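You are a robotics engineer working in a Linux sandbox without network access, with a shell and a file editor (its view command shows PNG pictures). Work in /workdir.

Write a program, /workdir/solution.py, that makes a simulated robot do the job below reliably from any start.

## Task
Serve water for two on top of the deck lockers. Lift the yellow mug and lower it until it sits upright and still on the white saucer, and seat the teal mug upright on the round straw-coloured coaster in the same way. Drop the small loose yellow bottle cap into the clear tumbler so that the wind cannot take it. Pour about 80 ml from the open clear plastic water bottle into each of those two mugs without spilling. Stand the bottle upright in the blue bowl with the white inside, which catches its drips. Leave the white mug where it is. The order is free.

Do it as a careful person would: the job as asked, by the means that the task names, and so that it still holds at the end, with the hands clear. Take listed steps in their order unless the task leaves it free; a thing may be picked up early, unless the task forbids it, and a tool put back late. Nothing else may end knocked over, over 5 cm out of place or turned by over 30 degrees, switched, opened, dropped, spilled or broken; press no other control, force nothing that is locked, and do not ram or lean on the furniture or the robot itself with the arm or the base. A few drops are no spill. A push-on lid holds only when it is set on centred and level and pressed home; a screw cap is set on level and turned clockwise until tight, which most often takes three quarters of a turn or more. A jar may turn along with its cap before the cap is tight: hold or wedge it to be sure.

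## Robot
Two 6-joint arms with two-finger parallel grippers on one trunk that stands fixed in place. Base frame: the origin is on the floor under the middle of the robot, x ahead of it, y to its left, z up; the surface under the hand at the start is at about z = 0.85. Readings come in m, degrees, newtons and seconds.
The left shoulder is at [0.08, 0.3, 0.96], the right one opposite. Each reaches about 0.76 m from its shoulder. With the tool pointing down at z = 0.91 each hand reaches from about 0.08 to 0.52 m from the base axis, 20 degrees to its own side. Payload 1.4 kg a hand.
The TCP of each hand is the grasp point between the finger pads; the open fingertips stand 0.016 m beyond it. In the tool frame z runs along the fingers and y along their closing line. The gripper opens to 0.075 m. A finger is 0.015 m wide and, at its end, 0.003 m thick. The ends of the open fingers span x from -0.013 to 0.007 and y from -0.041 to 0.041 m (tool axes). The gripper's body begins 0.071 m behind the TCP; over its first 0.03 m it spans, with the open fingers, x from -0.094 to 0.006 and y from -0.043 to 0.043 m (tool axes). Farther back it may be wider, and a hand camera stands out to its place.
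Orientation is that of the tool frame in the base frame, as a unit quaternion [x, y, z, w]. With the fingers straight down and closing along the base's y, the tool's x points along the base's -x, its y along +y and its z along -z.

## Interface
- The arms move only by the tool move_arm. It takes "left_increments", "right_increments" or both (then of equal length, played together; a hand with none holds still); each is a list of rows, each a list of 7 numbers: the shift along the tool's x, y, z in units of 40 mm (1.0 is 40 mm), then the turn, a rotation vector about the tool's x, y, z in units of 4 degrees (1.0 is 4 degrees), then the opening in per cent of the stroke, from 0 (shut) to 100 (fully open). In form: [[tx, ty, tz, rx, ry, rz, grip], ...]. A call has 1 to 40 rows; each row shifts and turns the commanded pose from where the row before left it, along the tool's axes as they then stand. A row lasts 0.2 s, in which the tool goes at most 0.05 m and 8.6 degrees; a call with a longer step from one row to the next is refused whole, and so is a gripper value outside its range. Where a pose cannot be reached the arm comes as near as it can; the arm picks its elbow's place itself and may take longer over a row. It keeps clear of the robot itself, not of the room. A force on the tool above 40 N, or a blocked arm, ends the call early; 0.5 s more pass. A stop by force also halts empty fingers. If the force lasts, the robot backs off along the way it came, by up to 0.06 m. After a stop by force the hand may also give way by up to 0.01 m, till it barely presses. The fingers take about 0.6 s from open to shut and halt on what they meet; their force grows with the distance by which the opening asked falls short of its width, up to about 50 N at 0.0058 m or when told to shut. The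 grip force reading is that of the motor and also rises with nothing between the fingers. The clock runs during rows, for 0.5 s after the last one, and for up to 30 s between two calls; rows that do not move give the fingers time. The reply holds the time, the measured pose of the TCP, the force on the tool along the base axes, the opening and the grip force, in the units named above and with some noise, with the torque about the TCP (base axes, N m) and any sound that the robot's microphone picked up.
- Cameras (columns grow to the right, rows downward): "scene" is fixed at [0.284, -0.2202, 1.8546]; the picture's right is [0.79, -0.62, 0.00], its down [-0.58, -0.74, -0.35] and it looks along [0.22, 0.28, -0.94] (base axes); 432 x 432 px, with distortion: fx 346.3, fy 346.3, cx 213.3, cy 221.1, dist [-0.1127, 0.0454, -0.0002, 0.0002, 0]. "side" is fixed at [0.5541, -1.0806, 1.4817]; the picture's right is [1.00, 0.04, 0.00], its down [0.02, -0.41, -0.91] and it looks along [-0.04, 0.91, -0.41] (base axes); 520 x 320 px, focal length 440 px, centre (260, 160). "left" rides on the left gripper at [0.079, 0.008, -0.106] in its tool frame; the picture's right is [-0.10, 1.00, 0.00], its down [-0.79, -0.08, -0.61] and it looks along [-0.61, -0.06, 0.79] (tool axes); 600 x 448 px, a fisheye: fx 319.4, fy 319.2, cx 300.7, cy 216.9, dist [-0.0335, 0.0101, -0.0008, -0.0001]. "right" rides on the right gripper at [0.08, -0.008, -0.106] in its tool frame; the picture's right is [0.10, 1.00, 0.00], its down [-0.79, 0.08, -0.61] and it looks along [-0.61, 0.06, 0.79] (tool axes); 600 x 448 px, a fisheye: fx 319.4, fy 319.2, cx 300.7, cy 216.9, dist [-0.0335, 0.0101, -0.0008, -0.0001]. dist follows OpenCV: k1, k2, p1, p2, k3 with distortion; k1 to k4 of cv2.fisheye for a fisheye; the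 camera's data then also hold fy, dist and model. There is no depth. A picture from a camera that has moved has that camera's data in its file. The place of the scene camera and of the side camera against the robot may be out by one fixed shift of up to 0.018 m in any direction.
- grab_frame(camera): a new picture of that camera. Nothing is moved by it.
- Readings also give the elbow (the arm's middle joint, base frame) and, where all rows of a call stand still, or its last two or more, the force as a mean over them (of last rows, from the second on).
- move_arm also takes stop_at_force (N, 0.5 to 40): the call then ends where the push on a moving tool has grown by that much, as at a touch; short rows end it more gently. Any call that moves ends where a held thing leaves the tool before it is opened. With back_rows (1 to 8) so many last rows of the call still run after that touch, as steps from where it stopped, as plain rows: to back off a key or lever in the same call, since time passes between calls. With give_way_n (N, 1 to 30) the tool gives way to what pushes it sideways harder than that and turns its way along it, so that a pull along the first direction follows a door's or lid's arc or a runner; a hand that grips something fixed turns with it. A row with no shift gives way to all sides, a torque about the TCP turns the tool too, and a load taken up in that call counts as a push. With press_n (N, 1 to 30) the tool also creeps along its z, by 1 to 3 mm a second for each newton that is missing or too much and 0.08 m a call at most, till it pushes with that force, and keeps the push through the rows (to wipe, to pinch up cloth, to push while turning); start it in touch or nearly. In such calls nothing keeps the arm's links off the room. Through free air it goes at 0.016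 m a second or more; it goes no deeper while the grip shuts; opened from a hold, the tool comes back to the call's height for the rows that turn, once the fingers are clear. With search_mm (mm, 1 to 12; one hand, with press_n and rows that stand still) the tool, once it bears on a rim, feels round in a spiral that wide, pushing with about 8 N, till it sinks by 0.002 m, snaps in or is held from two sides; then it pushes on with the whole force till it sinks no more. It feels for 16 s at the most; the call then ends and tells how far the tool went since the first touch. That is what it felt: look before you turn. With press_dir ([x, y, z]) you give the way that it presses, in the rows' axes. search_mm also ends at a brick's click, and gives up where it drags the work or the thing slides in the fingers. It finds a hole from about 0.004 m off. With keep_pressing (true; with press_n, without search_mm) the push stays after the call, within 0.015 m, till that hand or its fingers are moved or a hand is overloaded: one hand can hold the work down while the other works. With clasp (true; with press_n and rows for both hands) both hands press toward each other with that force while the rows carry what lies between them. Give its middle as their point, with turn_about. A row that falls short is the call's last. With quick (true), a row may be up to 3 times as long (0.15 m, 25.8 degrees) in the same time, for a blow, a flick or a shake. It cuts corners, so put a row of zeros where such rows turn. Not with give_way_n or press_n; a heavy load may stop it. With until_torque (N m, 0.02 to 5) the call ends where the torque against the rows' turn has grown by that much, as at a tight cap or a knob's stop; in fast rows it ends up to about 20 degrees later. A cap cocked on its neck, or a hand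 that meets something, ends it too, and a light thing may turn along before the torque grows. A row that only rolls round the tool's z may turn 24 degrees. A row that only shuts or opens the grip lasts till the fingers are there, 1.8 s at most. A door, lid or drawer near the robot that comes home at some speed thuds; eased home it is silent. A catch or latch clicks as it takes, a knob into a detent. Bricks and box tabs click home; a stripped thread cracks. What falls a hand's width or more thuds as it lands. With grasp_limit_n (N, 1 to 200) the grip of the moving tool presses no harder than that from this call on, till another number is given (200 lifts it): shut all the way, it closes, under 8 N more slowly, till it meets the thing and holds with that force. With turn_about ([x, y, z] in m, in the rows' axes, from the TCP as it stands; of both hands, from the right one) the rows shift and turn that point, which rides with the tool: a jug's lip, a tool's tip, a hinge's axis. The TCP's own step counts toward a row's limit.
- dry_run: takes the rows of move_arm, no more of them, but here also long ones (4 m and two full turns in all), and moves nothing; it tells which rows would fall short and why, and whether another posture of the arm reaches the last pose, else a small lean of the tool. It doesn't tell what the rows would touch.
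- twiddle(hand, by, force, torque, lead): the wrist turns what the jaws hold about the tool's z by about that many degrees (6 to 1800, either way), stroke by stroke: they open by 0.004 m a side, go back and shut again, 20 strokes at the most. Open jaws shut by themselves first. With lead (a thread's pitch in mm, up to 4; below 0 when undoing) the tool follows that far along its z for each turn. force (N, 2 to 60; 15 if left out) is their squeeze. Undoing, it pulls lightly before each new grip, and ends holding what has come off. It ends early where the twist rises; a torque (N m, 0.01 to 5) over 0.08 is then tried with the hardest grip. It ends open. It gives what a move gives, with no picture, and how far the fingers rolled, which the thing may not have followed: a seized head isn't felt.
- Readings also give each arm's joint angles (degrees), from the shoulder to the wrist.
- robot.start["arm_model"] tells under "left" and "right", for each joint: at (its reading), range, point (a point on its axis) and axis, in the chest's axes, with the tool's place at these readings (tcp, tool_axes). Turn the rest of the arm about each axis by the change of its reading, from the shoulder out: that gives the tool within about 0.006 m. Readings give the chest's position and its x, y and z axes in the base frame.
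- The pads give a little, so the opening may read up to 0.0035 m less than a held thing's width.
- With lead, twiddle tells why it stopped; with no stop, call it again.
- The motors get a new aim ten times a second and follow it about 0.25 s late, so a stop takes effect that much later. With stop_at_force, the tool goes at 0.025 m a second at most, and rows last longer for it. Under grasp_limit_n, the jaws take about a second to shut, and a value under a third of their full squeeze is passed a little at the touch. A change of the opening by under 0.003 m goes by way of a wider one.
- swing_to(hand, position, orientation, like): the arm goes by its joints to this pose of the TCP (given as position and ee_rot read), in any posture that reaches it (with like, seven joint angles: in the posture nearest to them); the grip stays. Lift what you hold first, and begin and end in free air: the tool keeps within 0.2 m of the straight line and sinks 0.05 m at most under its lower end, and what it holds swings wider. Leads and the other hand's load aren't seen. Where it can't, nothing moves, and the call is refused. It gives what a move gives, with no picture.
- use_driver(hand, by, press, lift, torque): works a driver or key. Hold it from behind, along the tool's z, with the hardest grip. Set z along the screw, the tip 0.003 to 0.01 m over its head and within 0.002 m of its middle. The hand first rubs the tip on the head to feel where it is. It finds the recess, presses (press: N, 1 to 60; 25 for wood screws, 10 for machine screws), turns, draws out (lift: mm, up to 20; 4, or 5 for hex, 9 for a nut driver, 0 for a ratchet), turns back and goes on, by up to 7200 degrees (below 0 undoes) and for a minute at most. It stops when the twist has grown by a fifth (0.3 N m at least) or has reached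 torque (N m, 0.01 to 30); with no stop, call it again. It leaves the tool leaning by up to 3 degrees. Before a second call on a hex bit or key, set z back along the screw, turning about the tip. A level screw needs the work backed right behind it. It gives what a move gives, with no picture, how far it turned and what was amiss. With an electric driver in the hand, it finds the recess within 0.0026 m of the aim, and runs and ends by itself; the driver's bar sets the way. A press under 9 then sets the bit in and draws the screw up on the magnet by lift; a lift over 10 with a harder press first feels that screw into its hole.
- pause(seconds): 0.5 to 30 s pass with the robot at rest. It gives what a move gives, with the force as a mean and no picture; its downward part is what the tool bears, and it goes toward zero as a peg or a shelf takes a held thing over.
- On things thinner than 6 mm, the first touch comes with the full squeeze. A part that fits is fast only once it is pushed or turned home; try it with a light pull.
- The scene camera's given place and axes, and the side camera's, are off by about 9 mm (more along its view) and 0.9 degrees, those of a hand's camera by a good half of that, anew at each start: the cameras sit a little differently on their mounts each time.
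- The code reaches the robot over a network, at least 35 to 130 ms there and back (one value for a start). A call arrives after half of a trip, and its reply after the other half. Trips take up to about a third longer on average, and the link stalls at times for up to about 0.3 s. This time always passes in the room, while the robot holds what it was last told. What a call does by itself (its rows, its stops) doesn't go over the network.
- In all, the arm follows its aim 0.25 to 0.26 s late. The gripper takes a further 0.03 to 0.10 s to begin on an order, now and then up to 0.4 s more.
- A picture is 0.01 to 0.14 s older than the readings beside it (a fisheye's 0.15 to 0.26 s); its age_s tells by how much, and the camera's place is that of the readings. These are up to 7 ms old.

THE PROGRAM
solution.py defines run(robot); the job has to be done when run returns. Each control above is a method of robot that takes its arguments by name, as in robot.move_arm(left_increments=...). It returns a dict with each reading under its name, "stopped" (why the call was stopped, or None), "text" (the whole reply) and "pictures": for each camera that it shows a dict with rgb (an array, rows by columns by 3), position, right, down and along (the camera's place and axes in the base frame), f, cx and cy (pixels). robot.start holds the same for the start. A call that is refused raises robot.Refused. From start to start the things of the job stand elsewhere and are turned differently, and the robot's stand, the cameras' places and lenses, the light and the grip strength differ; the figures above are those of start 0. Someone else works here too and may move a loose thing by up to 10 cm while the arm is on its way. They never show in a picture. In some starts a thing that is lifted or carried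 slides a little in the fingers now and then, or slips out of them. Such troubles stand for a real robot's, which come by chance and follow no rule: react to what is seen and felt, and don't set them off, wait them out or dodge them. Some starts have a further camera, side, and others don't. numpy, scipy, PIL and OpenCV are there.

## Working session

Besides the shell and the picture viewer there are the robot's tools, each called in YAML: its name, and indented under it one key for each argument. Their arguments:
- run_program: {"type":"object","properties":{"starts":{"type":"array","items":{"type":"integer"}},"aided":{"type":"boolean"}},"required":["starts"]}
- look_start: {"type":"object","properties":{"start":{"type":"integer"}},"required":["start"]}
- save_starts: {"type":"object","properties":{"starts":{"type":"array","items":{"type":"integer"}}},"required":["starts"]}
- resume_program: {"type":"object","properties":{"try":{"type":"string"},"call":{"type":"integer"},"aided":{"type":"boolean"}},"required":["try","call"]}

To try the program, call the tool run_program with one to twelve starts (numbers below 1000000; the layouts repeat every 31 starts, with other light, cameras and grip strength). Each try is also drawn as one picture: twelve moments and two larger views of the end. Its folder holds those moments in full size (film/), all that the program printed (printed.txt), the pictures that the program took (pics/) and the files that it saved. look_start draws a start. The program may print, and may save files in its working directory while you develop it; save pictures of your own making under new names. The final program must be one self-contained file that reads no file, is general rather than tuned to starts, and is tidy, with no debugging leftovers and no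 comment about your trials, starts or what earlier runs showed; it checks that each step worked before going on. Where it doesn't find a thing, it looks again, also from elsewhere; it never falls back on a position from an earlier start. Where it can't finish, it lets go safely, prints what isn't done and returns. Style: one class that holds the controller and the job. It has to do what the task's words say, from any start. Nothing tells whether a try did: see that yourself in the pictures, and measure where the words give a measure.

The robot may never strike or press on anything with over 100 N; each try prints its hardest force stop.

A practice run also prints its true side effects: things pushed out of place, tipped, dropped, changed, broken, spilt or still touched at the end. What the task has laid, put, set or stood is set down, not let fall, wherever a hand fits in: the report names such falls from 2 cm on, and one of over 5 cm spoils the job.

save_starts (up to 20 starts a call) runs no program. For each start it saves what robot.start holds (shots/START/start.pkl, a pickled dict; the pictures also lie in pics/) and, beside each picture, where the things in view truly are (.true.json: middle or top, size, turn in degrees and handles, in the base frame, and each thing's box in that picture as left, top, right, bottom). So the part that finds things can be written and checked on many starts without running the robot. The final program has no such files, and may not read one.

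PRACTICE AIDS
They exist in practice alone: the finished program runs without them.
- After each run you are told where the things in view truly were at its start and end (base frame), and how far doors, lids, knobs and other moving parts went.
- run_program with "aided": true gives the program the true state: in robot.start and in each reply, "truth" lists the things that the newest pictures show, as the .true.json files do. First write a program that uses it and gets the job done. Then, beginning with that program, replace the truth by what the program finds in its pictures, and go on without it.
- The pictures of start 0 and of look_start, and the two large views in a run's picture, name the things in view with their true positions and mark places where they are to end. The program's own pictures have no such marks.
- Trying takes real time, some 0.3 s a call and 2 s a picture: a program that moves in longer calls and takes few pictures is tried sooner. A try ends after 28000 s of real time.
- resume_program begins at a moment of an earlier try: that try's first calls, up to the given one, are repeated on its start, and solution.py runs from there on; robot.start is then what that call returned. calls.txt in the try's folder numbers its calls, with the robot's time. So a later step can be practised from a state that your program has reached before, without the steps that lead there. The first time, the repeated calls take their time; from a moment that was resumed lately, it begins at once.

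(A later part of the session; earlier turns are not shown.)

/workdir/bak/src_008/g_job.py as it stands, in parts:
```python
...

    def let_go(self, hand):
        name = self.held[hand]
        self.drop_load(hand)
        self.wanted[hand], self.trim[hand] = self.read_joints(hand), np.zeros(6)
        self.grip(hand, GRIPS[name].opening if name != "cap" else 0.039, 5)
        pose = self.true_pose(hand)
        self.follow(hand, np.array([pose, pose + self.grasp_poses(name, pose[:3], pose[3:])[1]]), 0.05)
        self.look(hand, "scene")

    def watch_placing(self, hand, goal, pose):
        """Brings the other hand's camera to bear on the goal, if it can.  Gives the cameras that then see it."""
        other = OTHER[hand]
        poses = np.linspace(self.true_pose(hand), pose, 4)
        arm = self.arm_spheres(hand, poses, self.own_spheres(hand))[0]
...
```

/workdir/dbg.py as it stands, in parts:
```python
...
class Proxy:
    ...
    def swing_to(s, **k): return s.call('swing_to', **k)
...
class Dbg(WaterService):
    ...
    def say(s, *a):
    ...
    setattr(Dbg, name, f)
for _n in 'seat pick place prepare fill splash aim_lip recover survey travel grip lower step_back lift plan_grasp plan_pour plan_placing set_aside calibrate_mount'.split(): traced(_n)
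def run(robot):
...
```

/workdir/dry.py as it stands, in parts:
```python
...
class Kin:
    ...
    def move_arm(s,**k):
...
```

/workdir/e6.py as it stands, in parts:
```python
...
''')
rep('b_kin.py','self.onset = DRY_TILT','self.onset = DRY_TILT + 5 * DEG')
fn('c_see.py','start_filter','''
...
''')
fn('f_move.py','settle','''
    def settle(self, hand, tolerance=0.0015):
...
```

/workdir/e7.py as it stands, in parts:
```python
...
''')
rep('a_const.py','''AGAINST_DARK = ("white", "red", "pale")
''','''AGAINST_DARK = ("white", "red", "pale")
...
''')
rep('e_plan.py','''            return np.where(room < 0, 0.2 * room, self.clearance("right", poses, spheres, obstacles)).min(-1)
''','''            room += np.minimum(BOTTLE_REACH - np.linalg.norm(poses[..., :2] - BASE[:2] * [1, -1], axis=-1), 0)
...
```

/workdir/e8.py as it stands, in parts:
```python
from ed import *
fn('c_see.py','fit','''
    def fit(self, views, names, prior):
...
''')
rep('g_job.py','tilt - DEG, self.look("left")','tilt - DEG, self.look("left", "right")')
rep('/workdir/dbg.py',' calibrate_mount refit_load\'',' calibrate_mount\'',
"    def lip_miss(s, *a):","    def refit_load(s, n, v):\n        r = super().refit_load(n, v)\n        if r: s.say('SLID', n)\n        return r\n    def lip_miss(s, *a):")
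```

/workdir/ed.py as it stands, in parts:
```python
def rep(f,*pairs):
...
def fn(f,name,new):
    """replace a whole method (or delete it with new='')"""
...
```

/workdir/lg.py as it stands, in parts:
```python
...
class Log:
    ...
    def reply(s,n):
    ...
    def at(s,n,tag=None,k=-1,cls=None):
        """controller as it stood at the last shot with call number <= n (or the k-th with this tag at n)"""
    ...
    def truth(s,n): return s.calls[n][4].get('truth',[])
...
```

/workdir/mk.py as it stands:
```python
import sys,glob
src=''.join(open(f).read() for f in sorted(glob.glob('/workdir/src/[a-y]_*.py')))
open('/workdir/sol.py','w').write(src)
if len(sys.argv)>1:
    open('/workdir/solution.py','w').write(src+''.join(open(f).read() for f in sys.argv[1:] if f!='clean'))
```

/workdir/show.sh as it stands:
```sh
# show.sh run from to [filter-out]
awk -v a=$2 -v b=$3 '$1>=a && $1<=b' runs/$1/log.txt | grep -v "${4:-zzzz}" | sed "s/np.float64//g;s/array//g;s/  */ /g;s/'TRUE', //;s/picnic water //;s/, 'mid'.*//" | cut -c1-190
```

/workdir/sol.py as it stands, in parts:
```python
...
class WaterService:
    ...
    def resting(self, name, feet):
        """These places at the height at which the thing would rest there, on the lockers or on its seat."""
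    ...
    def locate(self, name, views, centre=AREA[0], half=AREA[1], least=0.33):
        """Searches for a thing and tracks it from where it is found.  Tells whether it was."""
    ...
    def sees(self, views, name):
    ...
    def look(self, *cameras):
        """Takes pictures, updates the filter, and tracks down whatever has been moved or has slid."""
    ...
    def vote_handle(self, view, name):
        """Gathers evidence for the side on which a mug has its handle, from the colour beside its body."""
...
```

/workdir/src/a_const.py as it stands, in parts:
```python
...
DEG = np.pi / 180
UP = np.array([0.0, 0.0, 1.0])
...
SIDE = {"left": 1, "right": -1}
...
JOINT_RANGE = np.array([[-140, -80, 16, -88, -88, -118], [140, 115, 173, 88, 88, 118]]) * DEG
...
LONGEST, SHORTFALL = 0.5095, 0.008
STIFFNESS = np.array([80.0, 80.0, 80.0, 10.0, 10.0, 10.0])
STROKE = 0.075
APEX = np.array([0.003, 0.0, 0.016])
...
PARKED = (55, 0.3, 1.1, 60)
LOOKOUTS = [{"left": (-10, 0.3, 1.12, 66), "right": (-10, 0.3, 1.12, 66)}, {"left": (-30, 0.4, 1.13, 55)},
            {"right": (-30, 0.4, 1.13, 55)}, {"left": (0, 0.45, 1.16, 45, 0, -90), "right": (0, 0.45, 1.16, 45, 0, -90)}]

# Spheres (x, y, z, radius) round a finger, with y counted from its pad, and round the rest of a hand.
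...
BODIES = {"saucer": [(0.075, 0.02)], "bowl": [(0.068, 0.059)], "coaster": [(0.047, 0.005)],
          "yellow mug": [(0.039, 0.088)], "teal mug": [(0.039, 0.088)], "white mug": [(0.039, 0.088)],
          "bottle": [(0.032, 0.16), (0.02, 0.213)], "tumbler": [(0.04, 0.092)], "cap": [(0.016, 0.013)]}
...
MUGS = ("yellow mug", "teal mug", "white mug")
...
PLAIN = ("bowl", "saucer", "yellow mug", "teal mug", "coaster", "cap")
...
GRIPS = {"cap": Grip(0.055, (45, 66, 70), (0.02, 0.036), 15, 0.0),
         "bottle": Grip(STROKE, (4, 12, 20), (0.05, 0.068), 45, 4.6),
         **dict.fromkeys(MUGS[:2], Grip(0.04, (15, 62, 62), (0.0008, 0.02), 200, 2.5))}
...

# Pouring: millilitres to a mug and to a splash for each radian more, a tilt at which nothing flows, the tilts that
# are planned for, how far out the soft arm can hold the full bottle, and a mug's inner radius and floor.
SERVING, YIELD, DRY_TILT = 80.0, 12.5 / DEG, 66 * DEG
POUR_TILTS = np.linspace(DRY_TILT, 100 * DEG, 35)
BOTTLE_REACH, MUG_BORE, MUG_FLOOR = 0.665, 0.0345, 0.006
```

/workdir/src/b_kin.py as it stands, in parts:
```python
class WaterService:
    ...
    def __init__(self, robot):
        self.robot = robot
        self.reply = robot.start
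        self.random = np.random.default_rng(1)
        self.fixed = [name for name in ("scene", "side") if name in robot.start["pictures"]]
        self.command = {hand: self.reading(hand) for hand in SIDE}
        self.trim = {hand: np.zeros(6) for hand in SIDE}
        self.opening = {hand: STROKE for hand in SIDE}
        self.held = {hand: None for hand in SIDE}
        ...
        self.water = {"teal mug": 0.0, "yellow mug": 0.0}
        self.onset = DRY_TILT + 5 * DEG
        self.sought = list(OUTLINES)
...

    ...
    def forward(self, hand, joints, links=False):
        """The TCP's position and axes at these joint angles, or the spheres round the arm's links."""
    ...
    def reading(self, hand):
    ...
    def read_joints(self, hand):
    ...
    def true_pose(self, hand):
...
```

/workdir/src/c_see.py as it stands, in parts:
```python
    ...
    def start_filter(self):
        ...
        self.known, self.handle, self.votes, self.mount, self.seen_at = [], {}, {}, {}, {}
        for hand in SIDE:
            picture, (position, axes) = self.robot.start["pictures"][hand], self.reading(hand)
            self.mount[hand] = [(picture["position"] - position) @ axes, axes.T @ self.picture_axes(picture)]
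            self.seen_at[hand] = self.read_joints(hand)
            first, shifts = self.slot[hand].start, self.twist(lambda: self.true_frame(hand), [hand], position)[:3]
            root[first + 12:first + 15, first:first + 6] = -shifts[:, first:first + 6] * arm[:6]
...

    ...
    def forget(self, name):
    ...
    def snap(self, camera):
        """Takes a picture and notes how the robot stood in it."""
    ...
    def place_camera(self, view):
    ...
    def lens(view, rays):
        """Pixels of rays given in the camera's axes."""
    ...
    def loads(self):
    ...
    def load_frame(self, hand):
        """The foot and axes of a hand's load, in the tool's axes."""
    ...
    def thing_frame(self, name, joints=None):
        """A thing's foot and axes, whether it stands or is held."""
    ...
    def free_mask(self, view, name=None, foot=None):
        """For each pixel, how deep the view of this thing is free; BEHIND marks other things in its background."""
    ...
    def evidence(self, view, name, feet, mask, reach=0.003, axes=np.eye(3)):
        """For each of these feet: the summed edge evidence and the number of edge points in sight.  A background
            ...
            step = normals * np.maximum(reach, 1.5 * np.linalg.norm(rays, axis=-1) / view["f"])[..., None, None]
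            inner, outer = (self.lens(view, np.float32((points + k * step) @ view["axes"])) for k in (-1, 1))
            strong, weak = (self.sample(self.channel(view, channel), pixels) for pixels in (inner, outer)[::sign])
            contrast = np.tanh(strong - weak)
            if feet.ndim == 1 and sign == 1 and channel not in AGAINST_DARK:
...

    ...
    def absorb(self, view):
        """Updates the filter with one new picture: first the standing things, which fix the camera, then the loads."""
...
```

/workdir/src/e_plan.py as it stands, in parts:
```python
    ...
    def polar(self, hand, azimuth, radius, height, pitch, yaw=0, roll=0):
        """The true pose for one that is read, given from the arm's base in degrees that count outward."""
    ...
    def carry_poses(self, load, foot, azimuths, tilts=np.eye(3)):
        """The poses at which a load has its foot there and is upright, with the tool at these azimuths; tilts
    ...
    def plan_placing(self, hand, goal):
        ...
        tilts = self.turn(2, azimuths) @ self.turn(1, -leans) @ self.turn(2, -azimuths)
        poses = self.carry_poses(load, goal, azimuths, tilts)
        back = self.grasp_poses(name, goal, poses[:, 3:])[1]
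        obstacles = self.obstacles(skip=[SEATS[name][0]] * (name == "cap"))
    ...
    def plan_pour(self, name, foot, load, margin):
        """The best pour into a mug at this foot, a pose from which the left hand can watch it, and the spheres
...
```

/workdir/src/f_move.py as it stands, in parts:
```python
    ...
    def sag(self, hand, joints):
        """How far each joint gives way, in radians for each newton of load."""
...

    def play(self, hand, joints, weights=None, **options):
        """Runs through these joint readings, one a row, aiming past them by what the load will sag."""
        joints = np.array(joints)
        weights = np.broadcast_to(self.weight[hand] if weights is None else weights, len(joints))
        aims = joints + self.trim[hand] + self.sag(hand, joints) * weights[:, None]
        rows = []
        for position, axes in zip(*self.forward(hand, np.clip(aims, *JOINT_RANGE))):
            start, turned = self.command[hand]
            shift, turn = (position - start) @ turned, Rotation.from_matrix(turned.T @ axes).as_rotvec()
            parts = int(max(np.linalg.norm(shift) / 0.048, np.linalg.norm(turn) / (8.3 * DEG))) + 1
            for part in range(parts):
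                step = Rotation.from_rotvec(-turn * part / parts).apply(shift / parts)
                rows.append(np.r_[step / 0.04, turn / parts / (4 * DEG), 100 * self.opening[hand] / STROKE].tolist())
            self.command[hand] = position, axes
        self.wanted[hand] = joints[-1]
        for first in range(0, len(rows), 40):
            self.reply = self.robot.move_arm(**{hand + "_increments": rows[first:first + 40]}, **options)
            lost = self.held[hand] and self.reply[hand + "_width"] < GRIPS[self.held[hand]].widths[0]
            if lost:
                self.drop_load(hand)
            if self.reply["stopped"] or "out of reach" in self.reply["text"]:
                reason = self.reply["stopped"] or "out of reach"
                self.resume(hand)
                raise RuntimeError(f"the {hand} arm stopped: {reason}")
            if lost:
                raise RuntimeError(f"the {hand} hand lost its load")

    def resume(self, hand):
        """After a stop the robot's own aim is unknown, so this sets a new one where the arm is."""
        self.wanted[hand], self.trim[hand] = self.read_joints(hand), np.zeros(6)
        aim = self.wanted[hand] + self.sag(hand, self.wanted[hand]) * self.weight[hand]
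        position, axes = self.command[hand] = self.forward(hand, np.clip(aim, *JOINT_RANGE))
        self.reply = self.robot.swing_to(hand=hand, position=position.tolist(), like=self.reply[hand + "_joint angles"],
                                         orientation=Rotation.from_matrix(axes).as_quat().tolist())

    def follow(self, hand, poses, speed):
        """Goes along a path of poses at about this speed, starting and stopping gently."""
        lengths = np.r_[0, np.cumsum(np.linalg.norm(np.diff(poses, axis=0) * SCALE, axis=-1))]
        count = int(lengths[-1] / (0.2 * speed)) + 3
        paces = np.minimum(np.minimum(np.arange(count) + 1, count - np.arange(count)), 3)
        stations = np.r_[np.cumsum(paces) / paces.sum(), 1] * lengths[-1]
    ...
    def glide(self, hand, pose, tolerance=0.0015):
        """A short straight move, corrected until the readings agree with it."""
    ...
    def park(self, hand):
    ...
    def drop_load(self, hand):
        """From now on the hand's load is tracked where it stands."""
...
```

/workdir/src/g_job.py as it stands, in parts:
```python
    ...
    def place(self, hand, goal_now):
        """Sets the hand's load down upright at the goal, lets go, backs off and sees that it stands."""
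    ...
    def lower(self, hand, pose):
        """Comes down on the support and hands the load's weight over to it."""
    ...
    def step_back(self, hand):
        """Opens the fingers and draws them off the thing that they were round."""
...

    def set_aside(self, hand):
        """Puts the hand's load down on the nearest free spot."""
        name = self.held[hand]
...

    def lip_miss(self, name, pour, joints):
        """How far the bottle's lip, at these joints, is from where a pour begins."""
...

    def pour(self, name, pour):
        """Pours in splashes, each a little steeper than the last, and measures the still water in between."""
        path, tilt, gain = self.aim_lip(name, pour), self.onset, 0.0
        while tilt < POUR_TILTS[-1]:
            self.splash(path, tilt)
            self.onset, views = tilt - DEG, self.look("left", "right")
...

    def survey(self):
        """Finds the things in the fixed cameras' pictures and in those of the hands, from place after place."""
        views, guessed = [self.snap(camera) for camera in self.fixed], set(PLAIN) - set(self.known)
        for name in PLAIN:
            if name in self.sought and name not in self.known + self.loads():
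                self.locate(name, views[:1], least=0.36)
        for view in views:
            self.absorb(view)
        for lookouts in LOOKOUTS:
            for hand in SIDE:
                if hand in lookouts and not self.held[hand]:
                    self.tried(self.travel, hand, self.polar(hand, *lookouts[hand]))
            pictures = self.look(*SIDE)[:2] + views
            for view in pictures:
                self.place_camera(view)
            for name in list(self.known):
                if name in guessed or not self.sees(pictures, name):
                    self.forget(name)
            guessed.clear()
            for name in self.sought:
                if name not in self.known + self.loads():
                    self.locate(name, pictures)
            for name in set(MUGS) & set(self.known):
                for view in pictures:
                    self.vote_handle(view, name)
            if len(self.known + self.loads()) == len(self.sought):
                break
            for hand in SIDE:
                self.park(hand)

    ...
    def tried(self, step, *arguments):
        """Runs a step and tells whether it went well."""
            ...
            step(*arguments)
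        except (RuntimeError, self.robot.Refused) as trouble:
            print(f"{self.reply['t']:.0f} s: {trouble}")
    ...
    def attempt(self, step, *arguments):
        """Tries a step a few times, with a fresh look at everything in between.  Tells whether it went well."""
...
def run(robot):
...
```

```bash
cd /workdir; cat > e.py <<'E'
from ed import *
rep('c_see.py','''            inner, outer = (self.lens(view, np.float32((points + k * step) @ view["axes"])) for k in (-1, 1))
''','''            inner, outer = (self.lens(view, np.float32((points + k * step) @ view["axes"]))
                            for k in (-0.5 if channel == "band" else -1, 1))
''')
fn('f_move.py','play','''
    def play(self, hand, joints, weights=None, **options):
        """Runs through these joint readings, one a row, aiming past them by what the load will sag."""
        joints = np.array(joints)
        weights = np.broadcast_to(self.weight[hand] if weights is None else weights, len(joints))
        aims = joints + self.trim[hand] + self.sag(hand, joints) * weights[:, None]
        frames = [self.command[hand]]
        for position, axes in zip(*self.forward(hand, np.clip(aims, *JOINT_RANGE))):
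            start, turned = frames[-1]
            turn = Rotation.from_matrix(turned.T @ axes).as_rotvec()
            parts = int(max(np.linalg.norm(position - start) / 0.048, np.linalg.norm(turn) / (8.3 * DEG))) + 1
            frames += [(start + share * (position - start), turned @ Rotation.from_rotvec(share * turn).as_matrix())
                       for share in np.arange(1, parts + 1) / parts]
        self.wanted[hand] = joints[-1]
        for first in range(1, len(frames), 40):
            self.send(hand, frames[first:first + 40], **options)

    def send(self, hand, frames, **options):
        """One call that leads the hand's aim through these frames.  Raises if the arm or its load did not follow."""
        rows = [[*(position - start) @ turned / 0.04, *Rotation.from_matrix(turned.T @ axes).as_rotvec() / (4 * DEG),
                 100 * self.opening[hand] / STROKE]
                for (start, turned), (position, axes) in zip([self.command[hand]] + frames, frames)]
        self.reply = self.robot.move_arm(**{hand + "_increments": np.array(rows).tolist()}, **options)
        self.command[hand] = frames[-1]
        stop = self.reply["stopped"] or ("out of reach" if "out of reach" in self.reply["text"] else "")
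        lost = self.held[hand] and self.reply[hand + "_width"] < GRIPS[self.held[hand]].widths[0]
        if lost:
            self.drop_load(hand)
        if self.held[hand] and "blocked" in stop and f"row {len(rows)} " in stop:
            # An arm that only sags under its load can count as blocked once the rows are done, and then sinks.
            # If it rises to its aim again, nothing is in its way.
            self.swing(hand, *frames[-1])
            if np.linalg.norm(frames[-1][0] - self.reading(hand)[0]) < LONGEST_SAG:
                return
        if stop:
            self.resume(hand)
            raise RuntimeError(f"the {hand} arm stopped: {stop}")
        if lost:
            raise RuntimeError(f"the {hand} hand lost its load")

    def swing(self, hand, position, axes):
        """Gives the hand a new aim close by, whatever its aim was."""
        self.reply = self.robot.swing_to(hand=hand, position=position.tolist(), like=self.reply[hand + "_joint angles"],
                                         orientation=Rotation.from_matrix(axes).as_quat().tolist())
        self.command[hand] = position, axes
''')
fn('f_move.py','resume','''
    def resume(self, hand):
        """After a stop the robot's own aim is unknown, so this sets a new one where the arm is."""
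        self.wanted[hand], self.trim[hand] = self.read_joints(hand), np.zeros(6)
        aim = self.wanted[hand] + self.sag(hand, self.wanted[hand]) * self.weight[hand]
        self.command[hand] = self.reading(hand)
        self.swing(hand, *self.forward(hand, np.clip(aim, *JOINT_RANGE)))
''')
rep('a_const.py','''STIFFNESS = np.array([80.0, 80.0, 80.0, 10.0, 10.0, 10.0])
''','''# The joints' stiffness in N m per radian, and the most by which a hand that is free trails its aim.
STIFFNESS, LONGEST_SAG = np.array([80.0, 80.0, 80.0, 10.0, 10.0, 10.0]), 0.075
''')
rep('e_plan.py','''        poses = self.carry_poses(load, goal, azimuths, tilts)
''','''        poses = self.carry_poses(load, goal + np.outer(BODIES[name][0][0] * np.sin(leans), UP), azimuths, tilts)
''')
fn('g_job.py','survey','''
    def survey(self):
        """Finds the things in the fixed cameras' pictures and in those of the hands, from place after place."""
        views, unseen = [self.snap(camera) for camera in self.fixed], set(self.sought) - set(self.loads())
        guessed = [name for name in PLAIN
                   if name in unseen and name not in self.known and self.locate(name, views[:1], least=0.36)]
        for view in views:
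            self.absorb(view)
        for lookouts in LOOKOUTS:
            for hand in SIDE:
                if hand in lookouts and not self.held[hand]:
                    self.tried(self.travel, hand, self.polar(hand, *lookouts[hand]))
            pictures = self.look(*SIDE)[:2] + views
            for view in pictures:
                self.place_camera(view)
            while guessed:
                self.forget(guessed.pop())
            unseen -= {name for name in self.known if self.sees(pictures, name)}
            unseen -= {name for name in self.sought if name in unseen and self.locate(name, pictures)}
            for name in set(MUGS) & set(self.known):
                for view in pictures:
                    self.vote_handle(view, name)
            if not unseen:
                return
            for hand in SIDE:
                self.park(hand)
        for name in unseen:
            self.forget(name)
''')
rep('g_job.py','''        for hand in SIDE:
            self.tried(self.park, hand)
        self.survey()
''','''        for hand in SIDE:
            self.tried(self.park, hand)
        self.onset = min(self.onset, self.due_tilt() - 9 * DEG)
        self.survey()
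''','''        while tilt < POUR_TILTS[-1]:
''','''        while tilt < min(self.due_tilt() + 7 * DEG, POUR_TILTS[-1]):
''','''    def pour(self, name, pour):
''','''    def due_tilt(self):
        """About the tilt at which the bottle, less what the mugs hold, begins to run."""
        return FIRST_FLOW + sum(self.water.values()) / (1.3 * YIELD)

    def pour(self, name, pour):
''','''    def set_aside(self, hand):
''','''    def let_go(self, hand):
        """The last resort: lowers the hand's load straight down and opens."""
        name = self.held[hand]
        if name:
            foot = self.thing_frame(name)[0]
            pose = self.true_pose(hand) + np.r_[self.resting(name, foot) - foot, 0, 0, 0]
            self.glide(hand, pose + np.r_[0.008 * UP, 0, 0, 0])
            self.lower(hand, pose)
            self.drop_load(hand)
            self.step_back(hand)

    def set_aside(self, hand):
''','''            for hand in SIDE:
                self.attempt(self.park, hand)
''','''            for hand in SIDE:
                self.attempt(self.let_go, hand)
                self.attempt(self.park, hand)
''','''        except (RuntimeError, self.robot.Refused) as trouble:''','''        except (RuntimeError, np.linalg.LinAlgError, self.robot.Refused) as trouble:''')
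rep('b_kin.py','self.onset = DRY_TILT + 5 * DEG','self.onset = FIRST_FLOW - 9 * DEG')
rep('a_const.py','''# Pouring: millilitres to a mug and to a splash for each radian more, a tilt at which nothing flows, the tilts that
# are planned for, how far out the soft arm can hold the full bottle, and a mug's inner radius and floor.
SERVING, YIELD, DRY_TILT = 80.0, 12.5 / DEG, 66 * DEG
''','''# Pouring: millilitres to a mug, and to a splash for each radian more; a tilt at which nothing flows, that at which
# the full bottle begins to run, and those that are planned for; how far out the soft arm can hold the full bottle,
# and a mug's inner radius and floor.
SERVING, YIELD, DRY_TILT, FIRST_FLOW = 80.0, 12.5 / DEG, 66 * DEG, 80 * DEG
''')
E
python e.py; for r in 020_start35 020_start48 020_start65 020_start68 020_start69 020_start71 020_start72 020_start57 015_start32 015_start39 015_start52; do echo $r $(grep "splash\|measure\|aim_lip" runs/$r/log.txt | awk '$3=="splash"{printf "%s:", $5} $3=="measure"{printf "%.0f ", $6} $3=="aim_lip"{printf "| "}'); done
```

```text
020_start35 | 71.0:0 73.2:0 75.4:0 77.6:0 79.8:35 82.0:69 81.5:73 81.9:81 | 80.9:0 83.1:23 85.3:61 85.3:74 85.4:74 85.9:85
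020_start48 | 71.0:8 73.2:7 75.4:6 77.6:0 79.8:40 81.7:74 80.8:76 | 79.8:0 82.0:19 84.2:40 | 84.4:50 86.4:86
020_start65 | 71.0:0 73.2:0 75.4:0 77.6:0 79.8:20 82.0:49 83.4:75 82.7:75 83.2:84 | 82.2:0 84.4:44 85.4:68 85.5:76
020_start68 | 71.0:0 73.2:0 75.4:0 77.6:0 79.8:26 82.0:65 81.6:68 82.4:82 | 81.4:20 83.6:50 84.8:78
020_start69 | 71.0:3 73.2:1 75.4:4 77.6:1 79.8:4 82.0:40 83.8:72 83.1:72 | 81.7:72 82.3:79 | 81.3:3 83.5:32 85.7:53 87.1:83
020_start71 | 71.0:0 73.2:0 75.4:0 77.6:0 79.8:19 82.0:48 83.4:72 83.1:81 | 82.1:0 84.3:46 85.3:67 85.5:79
020_start72 | 71.0:0 73.2:0 75.4:1 77.6:1 79.8:8 82.0:39 84.0:81 | 83.0:22 85.2:59 85.4:78
020_start57 | 71.0:0 73.2:0 75.4:0 77.6:0 79.8:31 82.0:69 81.4:71 82.0:74 82.3:85 | | 81.3:6 83.5:0 85.7:42 | 85.3:41 87.5:42 | 87.7:42 89.9:42 92.1:42 94.3:61 | 93.3:233
015_start32 | 71.0:0 73.2:0 75.4:0 77.6:0 79.8:15 82.0:42 83.9:74 83.2:77 | 82.2:0 84.4:17 86.6:51 87.5:76
015_start39 | 71.0:0 73.2:0 75.4:0 77.6:0 79.8:24 82.0:56 82.7:73 82.5:75 | 81.5:0 83.7:37 85.7:76
015_start52 | 71.0:4 73.2:4 75.4:1 77.6:0 79.8:3 82.0:22 84.2:62 84.0:64 85.2:91 | 84.2:27 86.4:61 86.6:76
```

```bash
cd /workdir; python mk.py; cat > mv.py <<'E'
"""things that jumped while not held"""
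from lg import *
for run in sys.argv[1:]:
    try: L=Log(run)
    except Exception as e: continue
    seen=[];out=[]
    for n in sorted(L.views):
        w=[e for e in L.shots if e[1]<=n]
        if not w: continue
        for t in L.truth(n):
            if 'centre' not in t: continue
            c=np.array(t['centre']);same=[s for s in seen if s[0]==t['name']]
            s=min(same,key=lambda s:np.linalg.norm(s[1]-c)) if same else None
            if s is None or (t['name']=='mug' and len(same)<3 and np.linalg.norm(s[1]-c)>.03 and n<20): seen.append([t['name'],c,n]);continue
            d=np.linalg.norm((s[1]-c)[:2])
            heldrecent=any(x[2]['held']['left'] or x[2]['held']['right'] for x in L.shots if s[2]-3<=x[1]<=n)
            movable=t['name'] in('mug','lid') or 'bottle' in t['name']
            if d>.008 and not(movable and heldrecent): out.append('%d %s %.0fmm'%(n,t['name'],d*1000))
            s[1]=c;s[2]=n
    print(run,out[:8])
E
OMP_NUM_THREADS=1 python mv.py $(ls runs | grep "^0\(09\|1\|20\)") 2>&1 | cut -c1-200
```

```text
009_start0 []
009_start1 ['82 mug 124mm', '83 mug 124mm', '83 mug 124mm', '84 mug 124mm', '84 mug 124mm', '87 mug 124mm', '87 mug 124mm', '88 mug 124mm']
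009_start12 []
009_start24 []
010_start0 []
010_start1 []
010_start12 []
010_start24 []
011_start0 ['117 mug 134mm', '118 mug 134mm', '118 mug 134mm', '121 mug 134mm', '121 mug 134mm', '122 mug 134mm', '122 mug 134mm', '124 mug 134mm']
011_start1 ['91 mug 122mm', '92 mug 122mm', '92 mug 122mm', '93 mug 122mm', '93 mug 122mm', '94 mug 122mm', '94 mug 122mm', '97 mug 122mm']
011_start12 ['133 mug 199mm', '134 mug 199mm', '134 mug 199mm', '135 mug 199mm', '135 mug 199mm', '138 mug 199mm', '138 mug 199mm', '139 mug 199mm']
011_start24 ['118 mug 125mm', '119 mug 125mm', '119 mug 125mm', '122 mug 125mm', '122 mug 125mm', '123 mug 125mm', '123 mug 125mm', '125 mug 125mm']
015_start32 ['84 mug 120mm', '85 mug 120mm', '85 mug 120mm', '86 mug 120mm', '86 mug 120mm', '89 mug 120mm', '89 mug 120mm', '90 mug 120mm']
015_start35 ['407 picnic water bottle 148mm', '407 bowl 55mm', '409 picnic water bottle 9mm', '409 bowl 17mm', '411 picnic water bottle 10mm', '411 bowl 30mm', '426 picnic water bottle 8mm']
015_start39 ['81 mug 128mm', '82 mug 128mm', '82 mug 128mm', '83 mug 128mm', '83 mug 128mm', '86 mug 128mm', '86 mug 128mm', '87 mug 128mm']
015_start48 ['131 mug 135mm', '132 mug 135mm', '132 mug 135mm', '135 mug 135mm', '135 mug 135mm', '136 mug 135mm', '136 mug 135mm', '138 mug 135mm']
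015_start52 ['274 mug 164mm', '275 mug 164mm', '275 mug 164mm', '276 mug 164mm', '276 mug 164mm', '279 mug 164mm', '279 mug 164mm', '280 mug 164mm']
015_start57 ['292 picnic mat 22mm', '336 mug 219mm', '337 mug 219mm', '337 mug 219mm', '339 mug 219mm', '339 mug 219mm', '340 mug 219mm', '340 mug 219mm']
020_start35 []
020_start48 ['133 mug 150mm', '134 mug 150mm', '134 mug 150mm', '137 mug 150mm', '137 mug 150mm', '138 mug 150mm', '138 mug 150mm', '140 mug 150mm']
020_start57 []
020_start65 ['82 mug 113mm', '83 mug 113mm', '83 mug 113mm', '84 mug 113mm', '84 mug 113mm', '87 mug 113mm', '87 mug 113mm', '88 mug 113mm']
020_start68 ['74 mug 116mm', '75 mug 116mm', '75 mug 116mm', '78 mug 116mm', '78 mug 116mm', '79 mug 116mm', '79 mug 116mm', '81 mug 116mm']
020_start69 ['75 mug 142mm', '76 mug 142mm', '76 mug 142mm', '79 mug 142mm', '79 mug 142mm', '80 mug 142mm', '80 mug 142mm', '82 mug 142mm']
020_start71 ['86 mug 131mm', '87 mug 131mm', '87 mug 131mm', '88 mug 131mm', '88 mug 131mm', '91 mug 131mm', '91 mug 131mm', '92 mug 131mm']
020_start72 ['140 mug 217mm', '141 mug 217mm', '141 mug 217mm', '142 mug 217mm', '142 mug 217mm', '145 mug 217mm', '145 mug 217mm', '146 mug 217mm']
```

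```bash
cd /workdir; for r in $(ls runs | grep "^0\(15\|20\)"); do echo $r $(awk '$1>17' runs/$r/log.txt | grep "locate.*True\|has moved\|not where" | sed 's/  */ /g' | cut -c1-90 | head -3); done; cat > mv.py <<'E'
from lg import *
for run in sys.argv[1:]:
    L=Log(run);first={};out=[]
    w0=[e for e in L.shots if e[0]=='seat'][0]
    w=L.at(w0[1],'seat',0)
    for e in L.shots:
        if e[0]=='lift':
            for h,n in e[2]['held'].items():
                if n and n not in first:
                    first[n]=1;g=[x for x in L.shots if x[0]=='grip' and x[1]<e[1]][-1]
                    out.append('%s %.0f'%(n[:3],1000*np.linalg.norm(L.at(g[1],'grip',0).foot(n)-w.foot(n))))
    z=L.at(9999)
    print(run,out,[('%s %.0f'%(n[:3],1000*np.linalg.norm(z.foot(n)-w.foot(n)))) for n in ('bowl','saucer','coaster','tumbler','white mug')])
E
OMP_NUM_THREADS=1 python mv.py $(ls runs | grep "^0\(15\|20\)") 2>&1 | cut -c1-200
```

```text
015_start32
015_start35 73 127.0 locate yellow mug True [ 606.9 -495.3 850.1] [ 630.1 -493.8 850. ] 82 141.5 locate yellow mug True [ 627.1 -495. 850. ] [ 515.6 -594.3 850. ] 87 159.6 locate yellow mug True [ 515.4 -594.4 850. ] [ 606.6 -496.2 850. ]
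015_start39
015_start48 404 807.6 locate bowl True [ 516.8 -250. 849.9] [ 509.2 -268.9 850. ] 416 830.3 locate white mug True [ 719.5 -377. 850. ] [ 719.3 -376.2 850. ] 487 987.5 locate bowl True [ 507.6 -274.6 850. ] [ 506.5 -290.2 850. ]
015_start52
015_start57 88 149.8 locate yellow mug True [ 742.4 -137.3 850. ] [ 739.2 -134.7 850. ] 201 402.1 !! RuntimeError('the yellow mug has moved') 220 437.8 !! RuntimeError('the yellow mug has moved')
020_start35
020_start48 94 187.3 locate coaster True [705.6 -41.9 850. ] [703.4 -34.7 850. ] 94 187.3 locate teal mug True [703.6 -50.9 855.4] [701.8 -31.1 854.1]
020_start57 519 1079.5 locate yellow mug True [735.4 27.2 856. ] [663.1 87. 850. ]
020_start65
020_start68
020_start69
020_start71
020_start72
Traceback (most recent call last):
  File "/workdir/mv.py", line 12, in <module>
    z=L.at(9999)
  File "/workdir/lg.py", line 27, in at
    w.reply=s.reply(n); return w
            ~~~~~~~^^^
  File "/workdir/lg.py", line 20, in reply
    while n>0 and 'left_position' not in s.calls[n][4]: n-=1
                                         ~~~~~~~^^^
KeyError: 9999
```

```bash
cd /workdir; sed -i 's/z=L.at(9999)/z=L.at(max(L.calls))/' mv.py; OMP_NUM_THREADS=1 python mv.py $(ls runs | grep "^0\(15\|20\)") 2>&1 | cut -c1-200; bash show.sh 020_start48 62 94 'zzz' | cut -c1-175 | tail -48
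```

```text
015_start32 ['cap 3', 'yel 5', 'bot 7', 'tea 8'] ['bow 9', 'sau 8', 'coa 10', 'tum 8', 'whi 9']
015_start35 ['cap 3', 'bot 1', 'tea 0'] ['bow 2', 'sau 2', 'coa 504', 'tum 2', 'whi 92']
015_start39 ['cap 3', 'yel 4', 'bot 1', 'tea 1'] ['bow 3', 'sau 3', 'coa 4', 'tum 3', 'whi 4']
015_start48 ['cap 4', 'tea 3', 'yel 6', 'bot 2'] ['bow 330', 'sau 5', 'coa 5', 'tum 3', 'whi 8']
015_start52 ['cap 0', 'bot 3', 'tea 2', 'yel 3'] ['bow 4', 'sau 4', 'coa 5', 'tum 4', 'whi 4']
015_start57 ['cap 4', 'bot 7', 'tea 4'] ['bow 5', 'sau 7', 'coa 159', 'tum 6', 'whi 6']
020_start35 ['cap 2', 'yel 2', 'bot 1', 'tea 2'] ['bow 2', 'sau 2', 'coa 1', 'tum 1', 'whi 2']
020_start48 ['cap 4', 'tea 3', 'yel 5', 'bot 3'] ['bow 4', 'sau 5', 'coa 6', 'tum 4', 'whi 6']
020_start57 ['cap 3', 'yel 4', 'bot 5', 'tea 5'] ['bow 3', 'sau 5', 'coa 2', 'tum 4', 'whi 4']
020_start65 ['cap 2', 'yel 2', 'bot 2', 'tea 3'] ['bow 2', 'sau 3', 'coa 4', 'tum 3', 'whi 2']
020_start68 ['cap 1', 'yel 1', 'bot 0', 'tea 0'] ['bow 0', 'sau 1', 'coa 2', 'tum 1', 'whi 1']
020_start69 ['cap 0', 'yel 2', 'bot 3', 'tea 3'] ['bow 3', 'sau 4', 'coa 7', 'tum 3', 'whi 3']
020_start71 ['cap 4', 'yel 4', 'bot 3', 'tea 4'] ['bow 3', 'sau 5', 'coa 4', 'tum 4', 'whi 3']
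020_start72 ['cap 1', 'tea 1', 'yel 3', 'bot 1'] ['bow 4', 'sau 3', 'coa 4', 'tum 3', 'whi 4']
 71 153.5 look scene bow94 sau99 bot30 tum84 tea62
 71 153.5 look left coa87 bot93 whi13 tea75
 71 153.5 look side bow91 yel82 coa88 bot73 whi75 tum99 tea81
 71 153.5 load teal mug foot [708.8 -40.5 39. ] tilt [-4.9 0.2] inhand [ 79.7 -37.2 44.7] [-50. 1.2 -28. ] W 2.7 w 5.8 ('mug', [0.685, -0.044, 0.931], 'tilt', 4, [0.882, 0.98]
 71 153.5 plan_placing right [704.6 -42.1 855. ]
 71 153.5 -> [([13.8, 3. ]), (0.028385310873389243)]
 72 160.5 settle right [-0.2 1.3 1.8] -> [-0.2 1.3 1.8] 0 trim [0. 0. 0. 0. 0. 0.]
 72 160.5 settle right [-0.2 1.3 1.8] -> [-0.2 1.3 1.8] 0 trim [0. 0. 0. 0. 0. 0.]
 76 160.5 locate white mug False [ 718.8 -376. 850. ] [ 718.8 -376. 850. ]
 76 160.5 look right sau90 tea82
 76 160.5 look scene bow94 sau99 bot29 tum84 tea62
 76 160.5 look left coa90 bot94 whi11 tea80
 76 160.5 look side bow91 yel82 coa86 bot72 whi80 tum99 tea85
 76 160.5 load teal mug foot [703.8 -45. 33. ] tilt [-3.3 0.2] inhand [ 79.5 -37.9 45.8] [-50. 2.1 -27.9] W 2.7 w 5.8 ('mug', [0.681, -0.047, 0.927], 'tilt', 4, [0.878, 0.975]
 76 160.5 plan_placing right [704.7 -42.2 855. ]
 76 160.5 -> [([13.8, 3. ]), (0.027205564081668854)]
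 77 167.7 settle right [-0.5 -1.2 1. ] -> [-0.5 -1.2 1. ] 0 trim [0. 0. 0. 0. 0. 0.]
 79 170.2 settle right [-0.6 -0.1 11.2] -> [-1. -0.1 -1.4] 1 trim [ 0. 0.6 0.9 -0.9 -0.2 0.2]
 82 170.2 SLID teal mug
 83 170.2 look right tea80
 83 170.2 look scene bow93 sau99 bot31 tum84 tea58
 83 170.2 look left coa82 bot95 whi40 tea66
 83 170.2 look side bow93 yel82 bot59 whi40 tum99 tea88
 83 170.2 load teal mug foot [706.6 -47.7 17. ] tilt [-3.8 2.9] inhand [ 80.2 -41.1 47.8] [-49.7 5.5 -28. ] W 2.7 w 5.8 ('mug', [0.681, -0.046, 0.913], 'tilt', 4, [0.865, 0.96
 87 180.7 settle right [-0.8 1.3 -5.7] -> [ 0.1 -0.3 -4.8] 3 trim [-0.3 0.1 0.4 -0.5 0.4 0.1]
 87 180.7 lower right [692.3 -12.7 951.7 13.8 26.3 6.3]
 88 183.7 -> width 0.0058 55.4 err [ 1. 0.3 -1.7] [706.5 -41.6 3.1]
 88 183.7 step_back right
 88 183.7 grip right 0.04 5
 89 185.3 -> width 0.0399 0.0 err [-0.4 0.7 0. ] None
 94 187.3 locate coaster True [705.6 -41.9 850. ] [703.4 -34.7 850. ]
 94 187.3 locate teal mug True [703.6 -50.9 855.4] [701.8 -31.1 854.1]
 94 187.3 look right sau99 tea86
 94 187.3 look scene bow94 sau99 coa78 bot31 tum84 tea55
 94 187.3 look left coa43 bot86 whi37 tea68
 94 187.3 look side bow92 yel83 bot66 tum99 tea82
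 94 187.3 things bow [ 516.1 -248.5] sau [742.5 176.2] yel [547.8 357.5] coa [706.2 -37.1] bot [ 572.4 -128.8] whi [ 716.2 -375.6] tum [483.7 233. ] tea [701.8 -31.1]
 94 187.3 prepare yellow mug
 94 187.3 plan_pour yellow mug [742.5 176.2 856. ] . 0.016
 94 187.3 -> None
 94 187.3 plan_pour yellow mug [547.8 357.5 850. ] . 0.012
 94 187.3 -> None
 94 187.3 plan_pour yellow mug [538.1 41. 850. ] . 0.016
 94 187.3 -> [([ 39.1, 105. , 2.1]), ([ 521.1, 109.7, 1009.6, -50.6, 53.9, -110.7]), '.']
 94 187.3 plan_grasp yellow mug [538.1 41. 850. ]
 94 187.3 -> ['left', ([ 3. , 59.8, -51.9]), (1.422152457669555), (0.0002869627429448185)]
 94 187.3 pick yellow mug [538.1 41. 850. ] .
 94 187.3 travel right [ 228.8 -543.6 1096.2 -54.9 60.4 -2.7]
```

```bash
cd /workdir; python mk.py clean; awk 'length>120{print FILENAME": "FNR": "$0}' src/*.py; cat mk.py smoke.py; python -m pyflakes solution.py 2>&1 | head
```

```text
src/a_const.py: 39:             {"right": (-30, 0.4, 1.13, 55)}, {"left": (0, 0.45, 1.16, 45, 0, -90), "right": (0, 0.45, 1.16, 45, 0, -90)}]
src/d_find.py: 93:         totals = sum(self.evidence(view, name, feet, self.free_mask(view, name, foot), 0.004, axes)[0] for view in views)
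src/e_plan.py: 84:             return start + t * (goal - start) + t * (1 - t) * np.c_[4 * (1 - t) ** 2, 6 * t * (1 - t), 4 * t * t] @ bends
src/g_job.py: 281:         plans = (self.plan_pour(name, self.foot(name), self.load_frame("right"), k) for k in (0.01, 0.007, 0.004, 0.003))
import sys,glob
src=''.join(open(f).read() for f in sorted(glob.glob('/workdir/src/[a-y]_*.py')))
open('/workdir/sol.py','w').write(src)
if len(sys.argv)>1:
    open('/workdir/solution.py','w').write(src+''.join(open(f).read() for f in sys.argv[1:] if f!='clean'))
"""runs the debug wrapper on the kinematic robot"""
import dry,sys,types,numpy as np
g=dict(vars(dry));g['WaterService']=dry.Dry
exec(open('dbg.py').read(),g)
class K(dry.Kin):
    def move_arm(s,**k):
        r=dict(super().move_arm(**k));r.pop('pictures',None);return r
p=g['Proxy'](K(dry.load(0)));D=g['Dbg']
D.snap=dry.Dry.snap;D.look=lambda s,*c:[{}]*len(c)
w=D(p);w.out=open('/tmp/smoke.txt','w');w.W,w.Y=dry.layout(0);w.log=[];w.gap=1;w.serve()
python3.13: No module named pyflakes
```

```bash
cd /workdir; cat > e.py <<'E'
from ed import *
rep('a_const.py','''LOOKOUTS = [{"left": (-10, 0.3, 1.12, 66), "right": (-10, 0.3, 1.12, 66)}, {"left": (-30, 0.4, 1.13, 55)},
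            {"right": (-30, 0.4, 1.13, 55)}, {"left": (0, 0.45, 1.16, 45, 0, -90), "right": (0, 0.45, 1.16, 45, 0, -90)}]
''','''LOOKOUTS = [dict.fromkeys(SIDE, (-10, 0.3, 1.12, 66)), {"left": (-30, 0.4, 1.13, 55)}, {"right": (-30, 0.4, 1.13, 55)},
            dict.fromkeys(SIDE, (0, 0.45, 1.16, 45, 0, -90))]
''')
rep('d_find.py','''        totals = sum(self.evidence(view, name, feet, self.free_mask(view, name, foot), 0.004, axes)[0] for view in views)
''','''        totals = sum(self.evidence(view, name, feet, self.free_mask(view, name, foot), 0.004, axes)[0]
                     for view in views)
''')
rep('e_plan.py','''            return start + t * (goal - start) + t * (1 - t) * np.c_[4 * (1 - t) ** 2, 6 * t * (1 - t), 4 * t * t] @ bends
''','''            humps = t * (1 - t) * np.c_[4 * (1 - t) ** 2, 6 * t * (1 - t), 4 * t * t]
            return start + t * (goal - start) + humps @ bends
''')
rep('g_job.py','''        plans = (self.plan_pour(name, self.foot(name), self.load_frame("right"), k) for k in (0.01, 0.007, 0.004, 0.003))
''','''        plans = (self.plan_pour(name, self.foot(name), self.load_frame("right"), margin)
                 for margin in (0.01, 0.007, 0.004, 0.003))
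''')
rep('/workdir/dbg.py','''    def lip_miss(''','''    def swing(s, h, *a):
        why = s.reply['stopped']; z = s.reading(h)[0][2]; super().swing(h, *a); s.say('SWING', h, why and why[:50], 'z %.0f -> %.0f' % (z * 1000, s.reading(h)[0][2] * 1000))
    def lip_miss(''','set_aside calibrate','set_aside let_go calibrate')
E
python e.py; python mk.py dbg.py; OMP_NUM_THREADS=1 python smoke.py; cat dryall.sh; cat sv.py; (time bash dryall.sh 0 30) 2>&1 | cut -c1-170 | tail -40
```

```text
Water is served.
export OMP_NUM_THREADS=1; cd /workdir; python mk.py
timeout 560 python dry.py $(seq $1 2 $2) > d0.txt 2>&1 &
timeout 560 python dry.py $(seq $(($1+1)) 2 $2) > d1.txt 2>&1; wait
cat d0.txt d1.txt | grep -v "Water is served" | sed 's/cap:l p[0-9]* //;s/pour(/(/g;s/bot:r //' | cut -c1-150 | head -${3:-45}
"""replay the first survey of logged runs"""
from rl import *
class Sv(Rep):
    def travel(s,*a,**k): pass
    def park(s,h): raise StopIteration
def one(run):
    L=Log(run);S=[e for e in L.shots if e[0]=='survey']
    if not S: return
    e=S[0];nxt=[x for x in L.shots if x[0] in('seat','end','pick')][0]
    w=Sv(Fake(L.start));w.L=L;w.todo=L.pics(None,e[1]+1,nxt[1])
    for f,v in copy.deepcopy(e[2]).items(): setattr(w,f,v)
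    w.reply=L.reply(e[1]);t0=time.time()
    try: w.survey()
    except (StopIteration,KeyError) as x: print('more',repr(x),end=' ')
    from off import layout
    W,Y=layout(int(run.split('start')[1]))
    print(run,' '.join('%s%.0f'%(n[:3],1000*np.hypot(*(w.foot(n)-W[n])[:2])) if n in w.known else n[:3]+'??' for n in W),'|',' '.join('%.0f'%np.degrees((w.handle[n]-Y[n]+np.pi)%(2*np.pi)-np.pi) for n in w.handle if n in Y),'%.0fs'%(time.time()-t0),flush=True)
for r in sys.argv[1:]: one(r)
0 yel:l p60 @0.55,0.06 p14 tea:r p39 yel:l p38 gap 21 sim 293 cpu 8
2 tea:r p33 yel:l p61 p14 gap 20 sim 270 cpu 6
4 yel:l p54 @0.58,0.07 p14 tea:r p17 yel:l p30 ^72 ^72 gap 18 sim 301 cpu 8
6 yel:l p50 @0.62,0.13 p14 tea:r p16 yel:l p38 gap 21 sim 288 cpu 8
8 yel:l p58 @0.56,0.05 p14 tea:l p25 ^116 ^99 yel:l p58 gap 19 sim 295 cpu 8
10 tea:r p27 yel:l p24 @0.55,0.04 p14 yel:l p29 gap 19 sim 333 cpu 9
12 tea:r p29 yel:l p48 @0.54,0.04 p14 yel:l p16 gap 19 sim 319 cpu 8
14 yel:l p27 @0.63,0.06 p14 tea:r p22 yel:l p31 ^72 ^72 gap 18 sim 315 cpu 8
16 tea:r p33 yel:l p42 @0.56,0.02 p14 yel:l p54 gap 19 sim 311 cpu 7
18 tea:r p36 yel:l p51 @0.52,0.01 p14 yel:l p44 gap 21 sim 295 cpu 6
20 yel:l p26 @0.53,0.04 p12 tea:r p30 yel:l p36 gap 19 sim 318 cpu 9
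22 tea:r p38 yel:l p46 @0.53,0.05 p13 yel:l p41 gap 17 sim 299 cpu 7
24 tea:r p41 yel:l p59 @0.54,0.04 p14 yel:l p51 gap 19 sim 290 cpu 7
26 yel:l p52 @0.54,0.06 p14 tea:r p15 yel:l p16 gap 20 sim 308 cpu 8
28 tea:r p35 yel:l p34 @0.54,0.08 p14 yel:l p38 gap 21 sim 298 cpu 6
30 tea:r p31 yel:l p41 @0.51,0.00 p13 yel:l p46 gap 20 sim 310 cpu 6
1 yel:l p25 @0.63,-0.04 p14 tea:r p18 yel:l p26 gap 20 sim 311 cpu 9
3 tea:l p15 yel:l p62 @0.52,0.04 p14 yel:l p43 gap 20 sim 301 cpu 6
5 yel:l p40 @0.59,0.02 p14 tea:r p33 yel:l p27 ^77 ^79 gap 19 sim 318 cpu 7
7 yel:l p31 @0.62,0.02 p14 tea:r p20 yel:l p39 gap 17 sim 296 cpu 8
9 yel:l p30 @0.67,0.04 p14 tea:r p15 yel:l p32 gap 21 sim 319 cpu 9
11 tea:r p23 yel:l p49 @0.52,0.03 p14 yel:l p52 gap 21 sim 295 cpu 5
13 tea:r p33 ^63 yel:l p62 @0.52,0.03 p14 yel:l p36 gap 18 sim 314 cpu 8
15 tea:l p26 yel:l p62 @0.54,0.06 p14 yel:l p62 gap 20 sim 294 cpu 8
17 tea:r p15 yel:l p57 @0.56,0.05 p13 yel:l p22 gap 18 sim 309 cpu 10
19 tea:r p26 yel:l p48 @0.55,-0.02 p14 yel:l p34 ^62 ^62 gap 17 sim 318 cpu 6
55 s: there is no place to fill the yellow mug
66 s: there is no place to fill the yellow mug
80 s: there is no place to fill the yellow mug
21 p14 tea:r p21 yel:l p17 ^111 ^102 @0.54,0.06 bot:r p12 yel:l p40 gap 16 sim 396 cpu 31
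23 tea:r p23 yel:l p51 p14 gap 22 sim 277 cpu 5
25 tea:r p21 yel:l p40 @0.54,0.04 p14 yel:l p37 gap 20 sim 304 cpu 5
27 tea:r p39 yel:l p62 @0.50,0.01 p13 yel:l p50 gap 9 sim 290 cpu 6
29 tea:l p29 yel:l p59 @0.55,0.05 p14 yel:l p53 gap 19 sim 297 cpu 6

real	2m11.175s
user	4m4.309s
sys	0m2.376s
```

```bash
cd /workdir; OMP_NUM_THREADS=1 python sv.py 020_start35 020_start48 020_start57 020_start65 2>&1 | cut -c1-150; python mk.py dbg.py
```

```text
020_start35 tea2 coa3 cap3 tum2 yel3 sau3 bot2 bow1 whi2 | -2 -2 0 26s
020_start48 tea6 coa9 cap10 tum9 yel12 sau11 bot7 bow6 whi9 | -2 1 0 26s
020_start57 tea9 coa9 cap8 tum9 yel8 sau8 bot10 bow11 whi11 | 1 -2 0 27s
020_start65 tea6 coa6 cap8 tum7 yel7 sau6 bot5 bow4 whi5 | -2 2 0 26s
```

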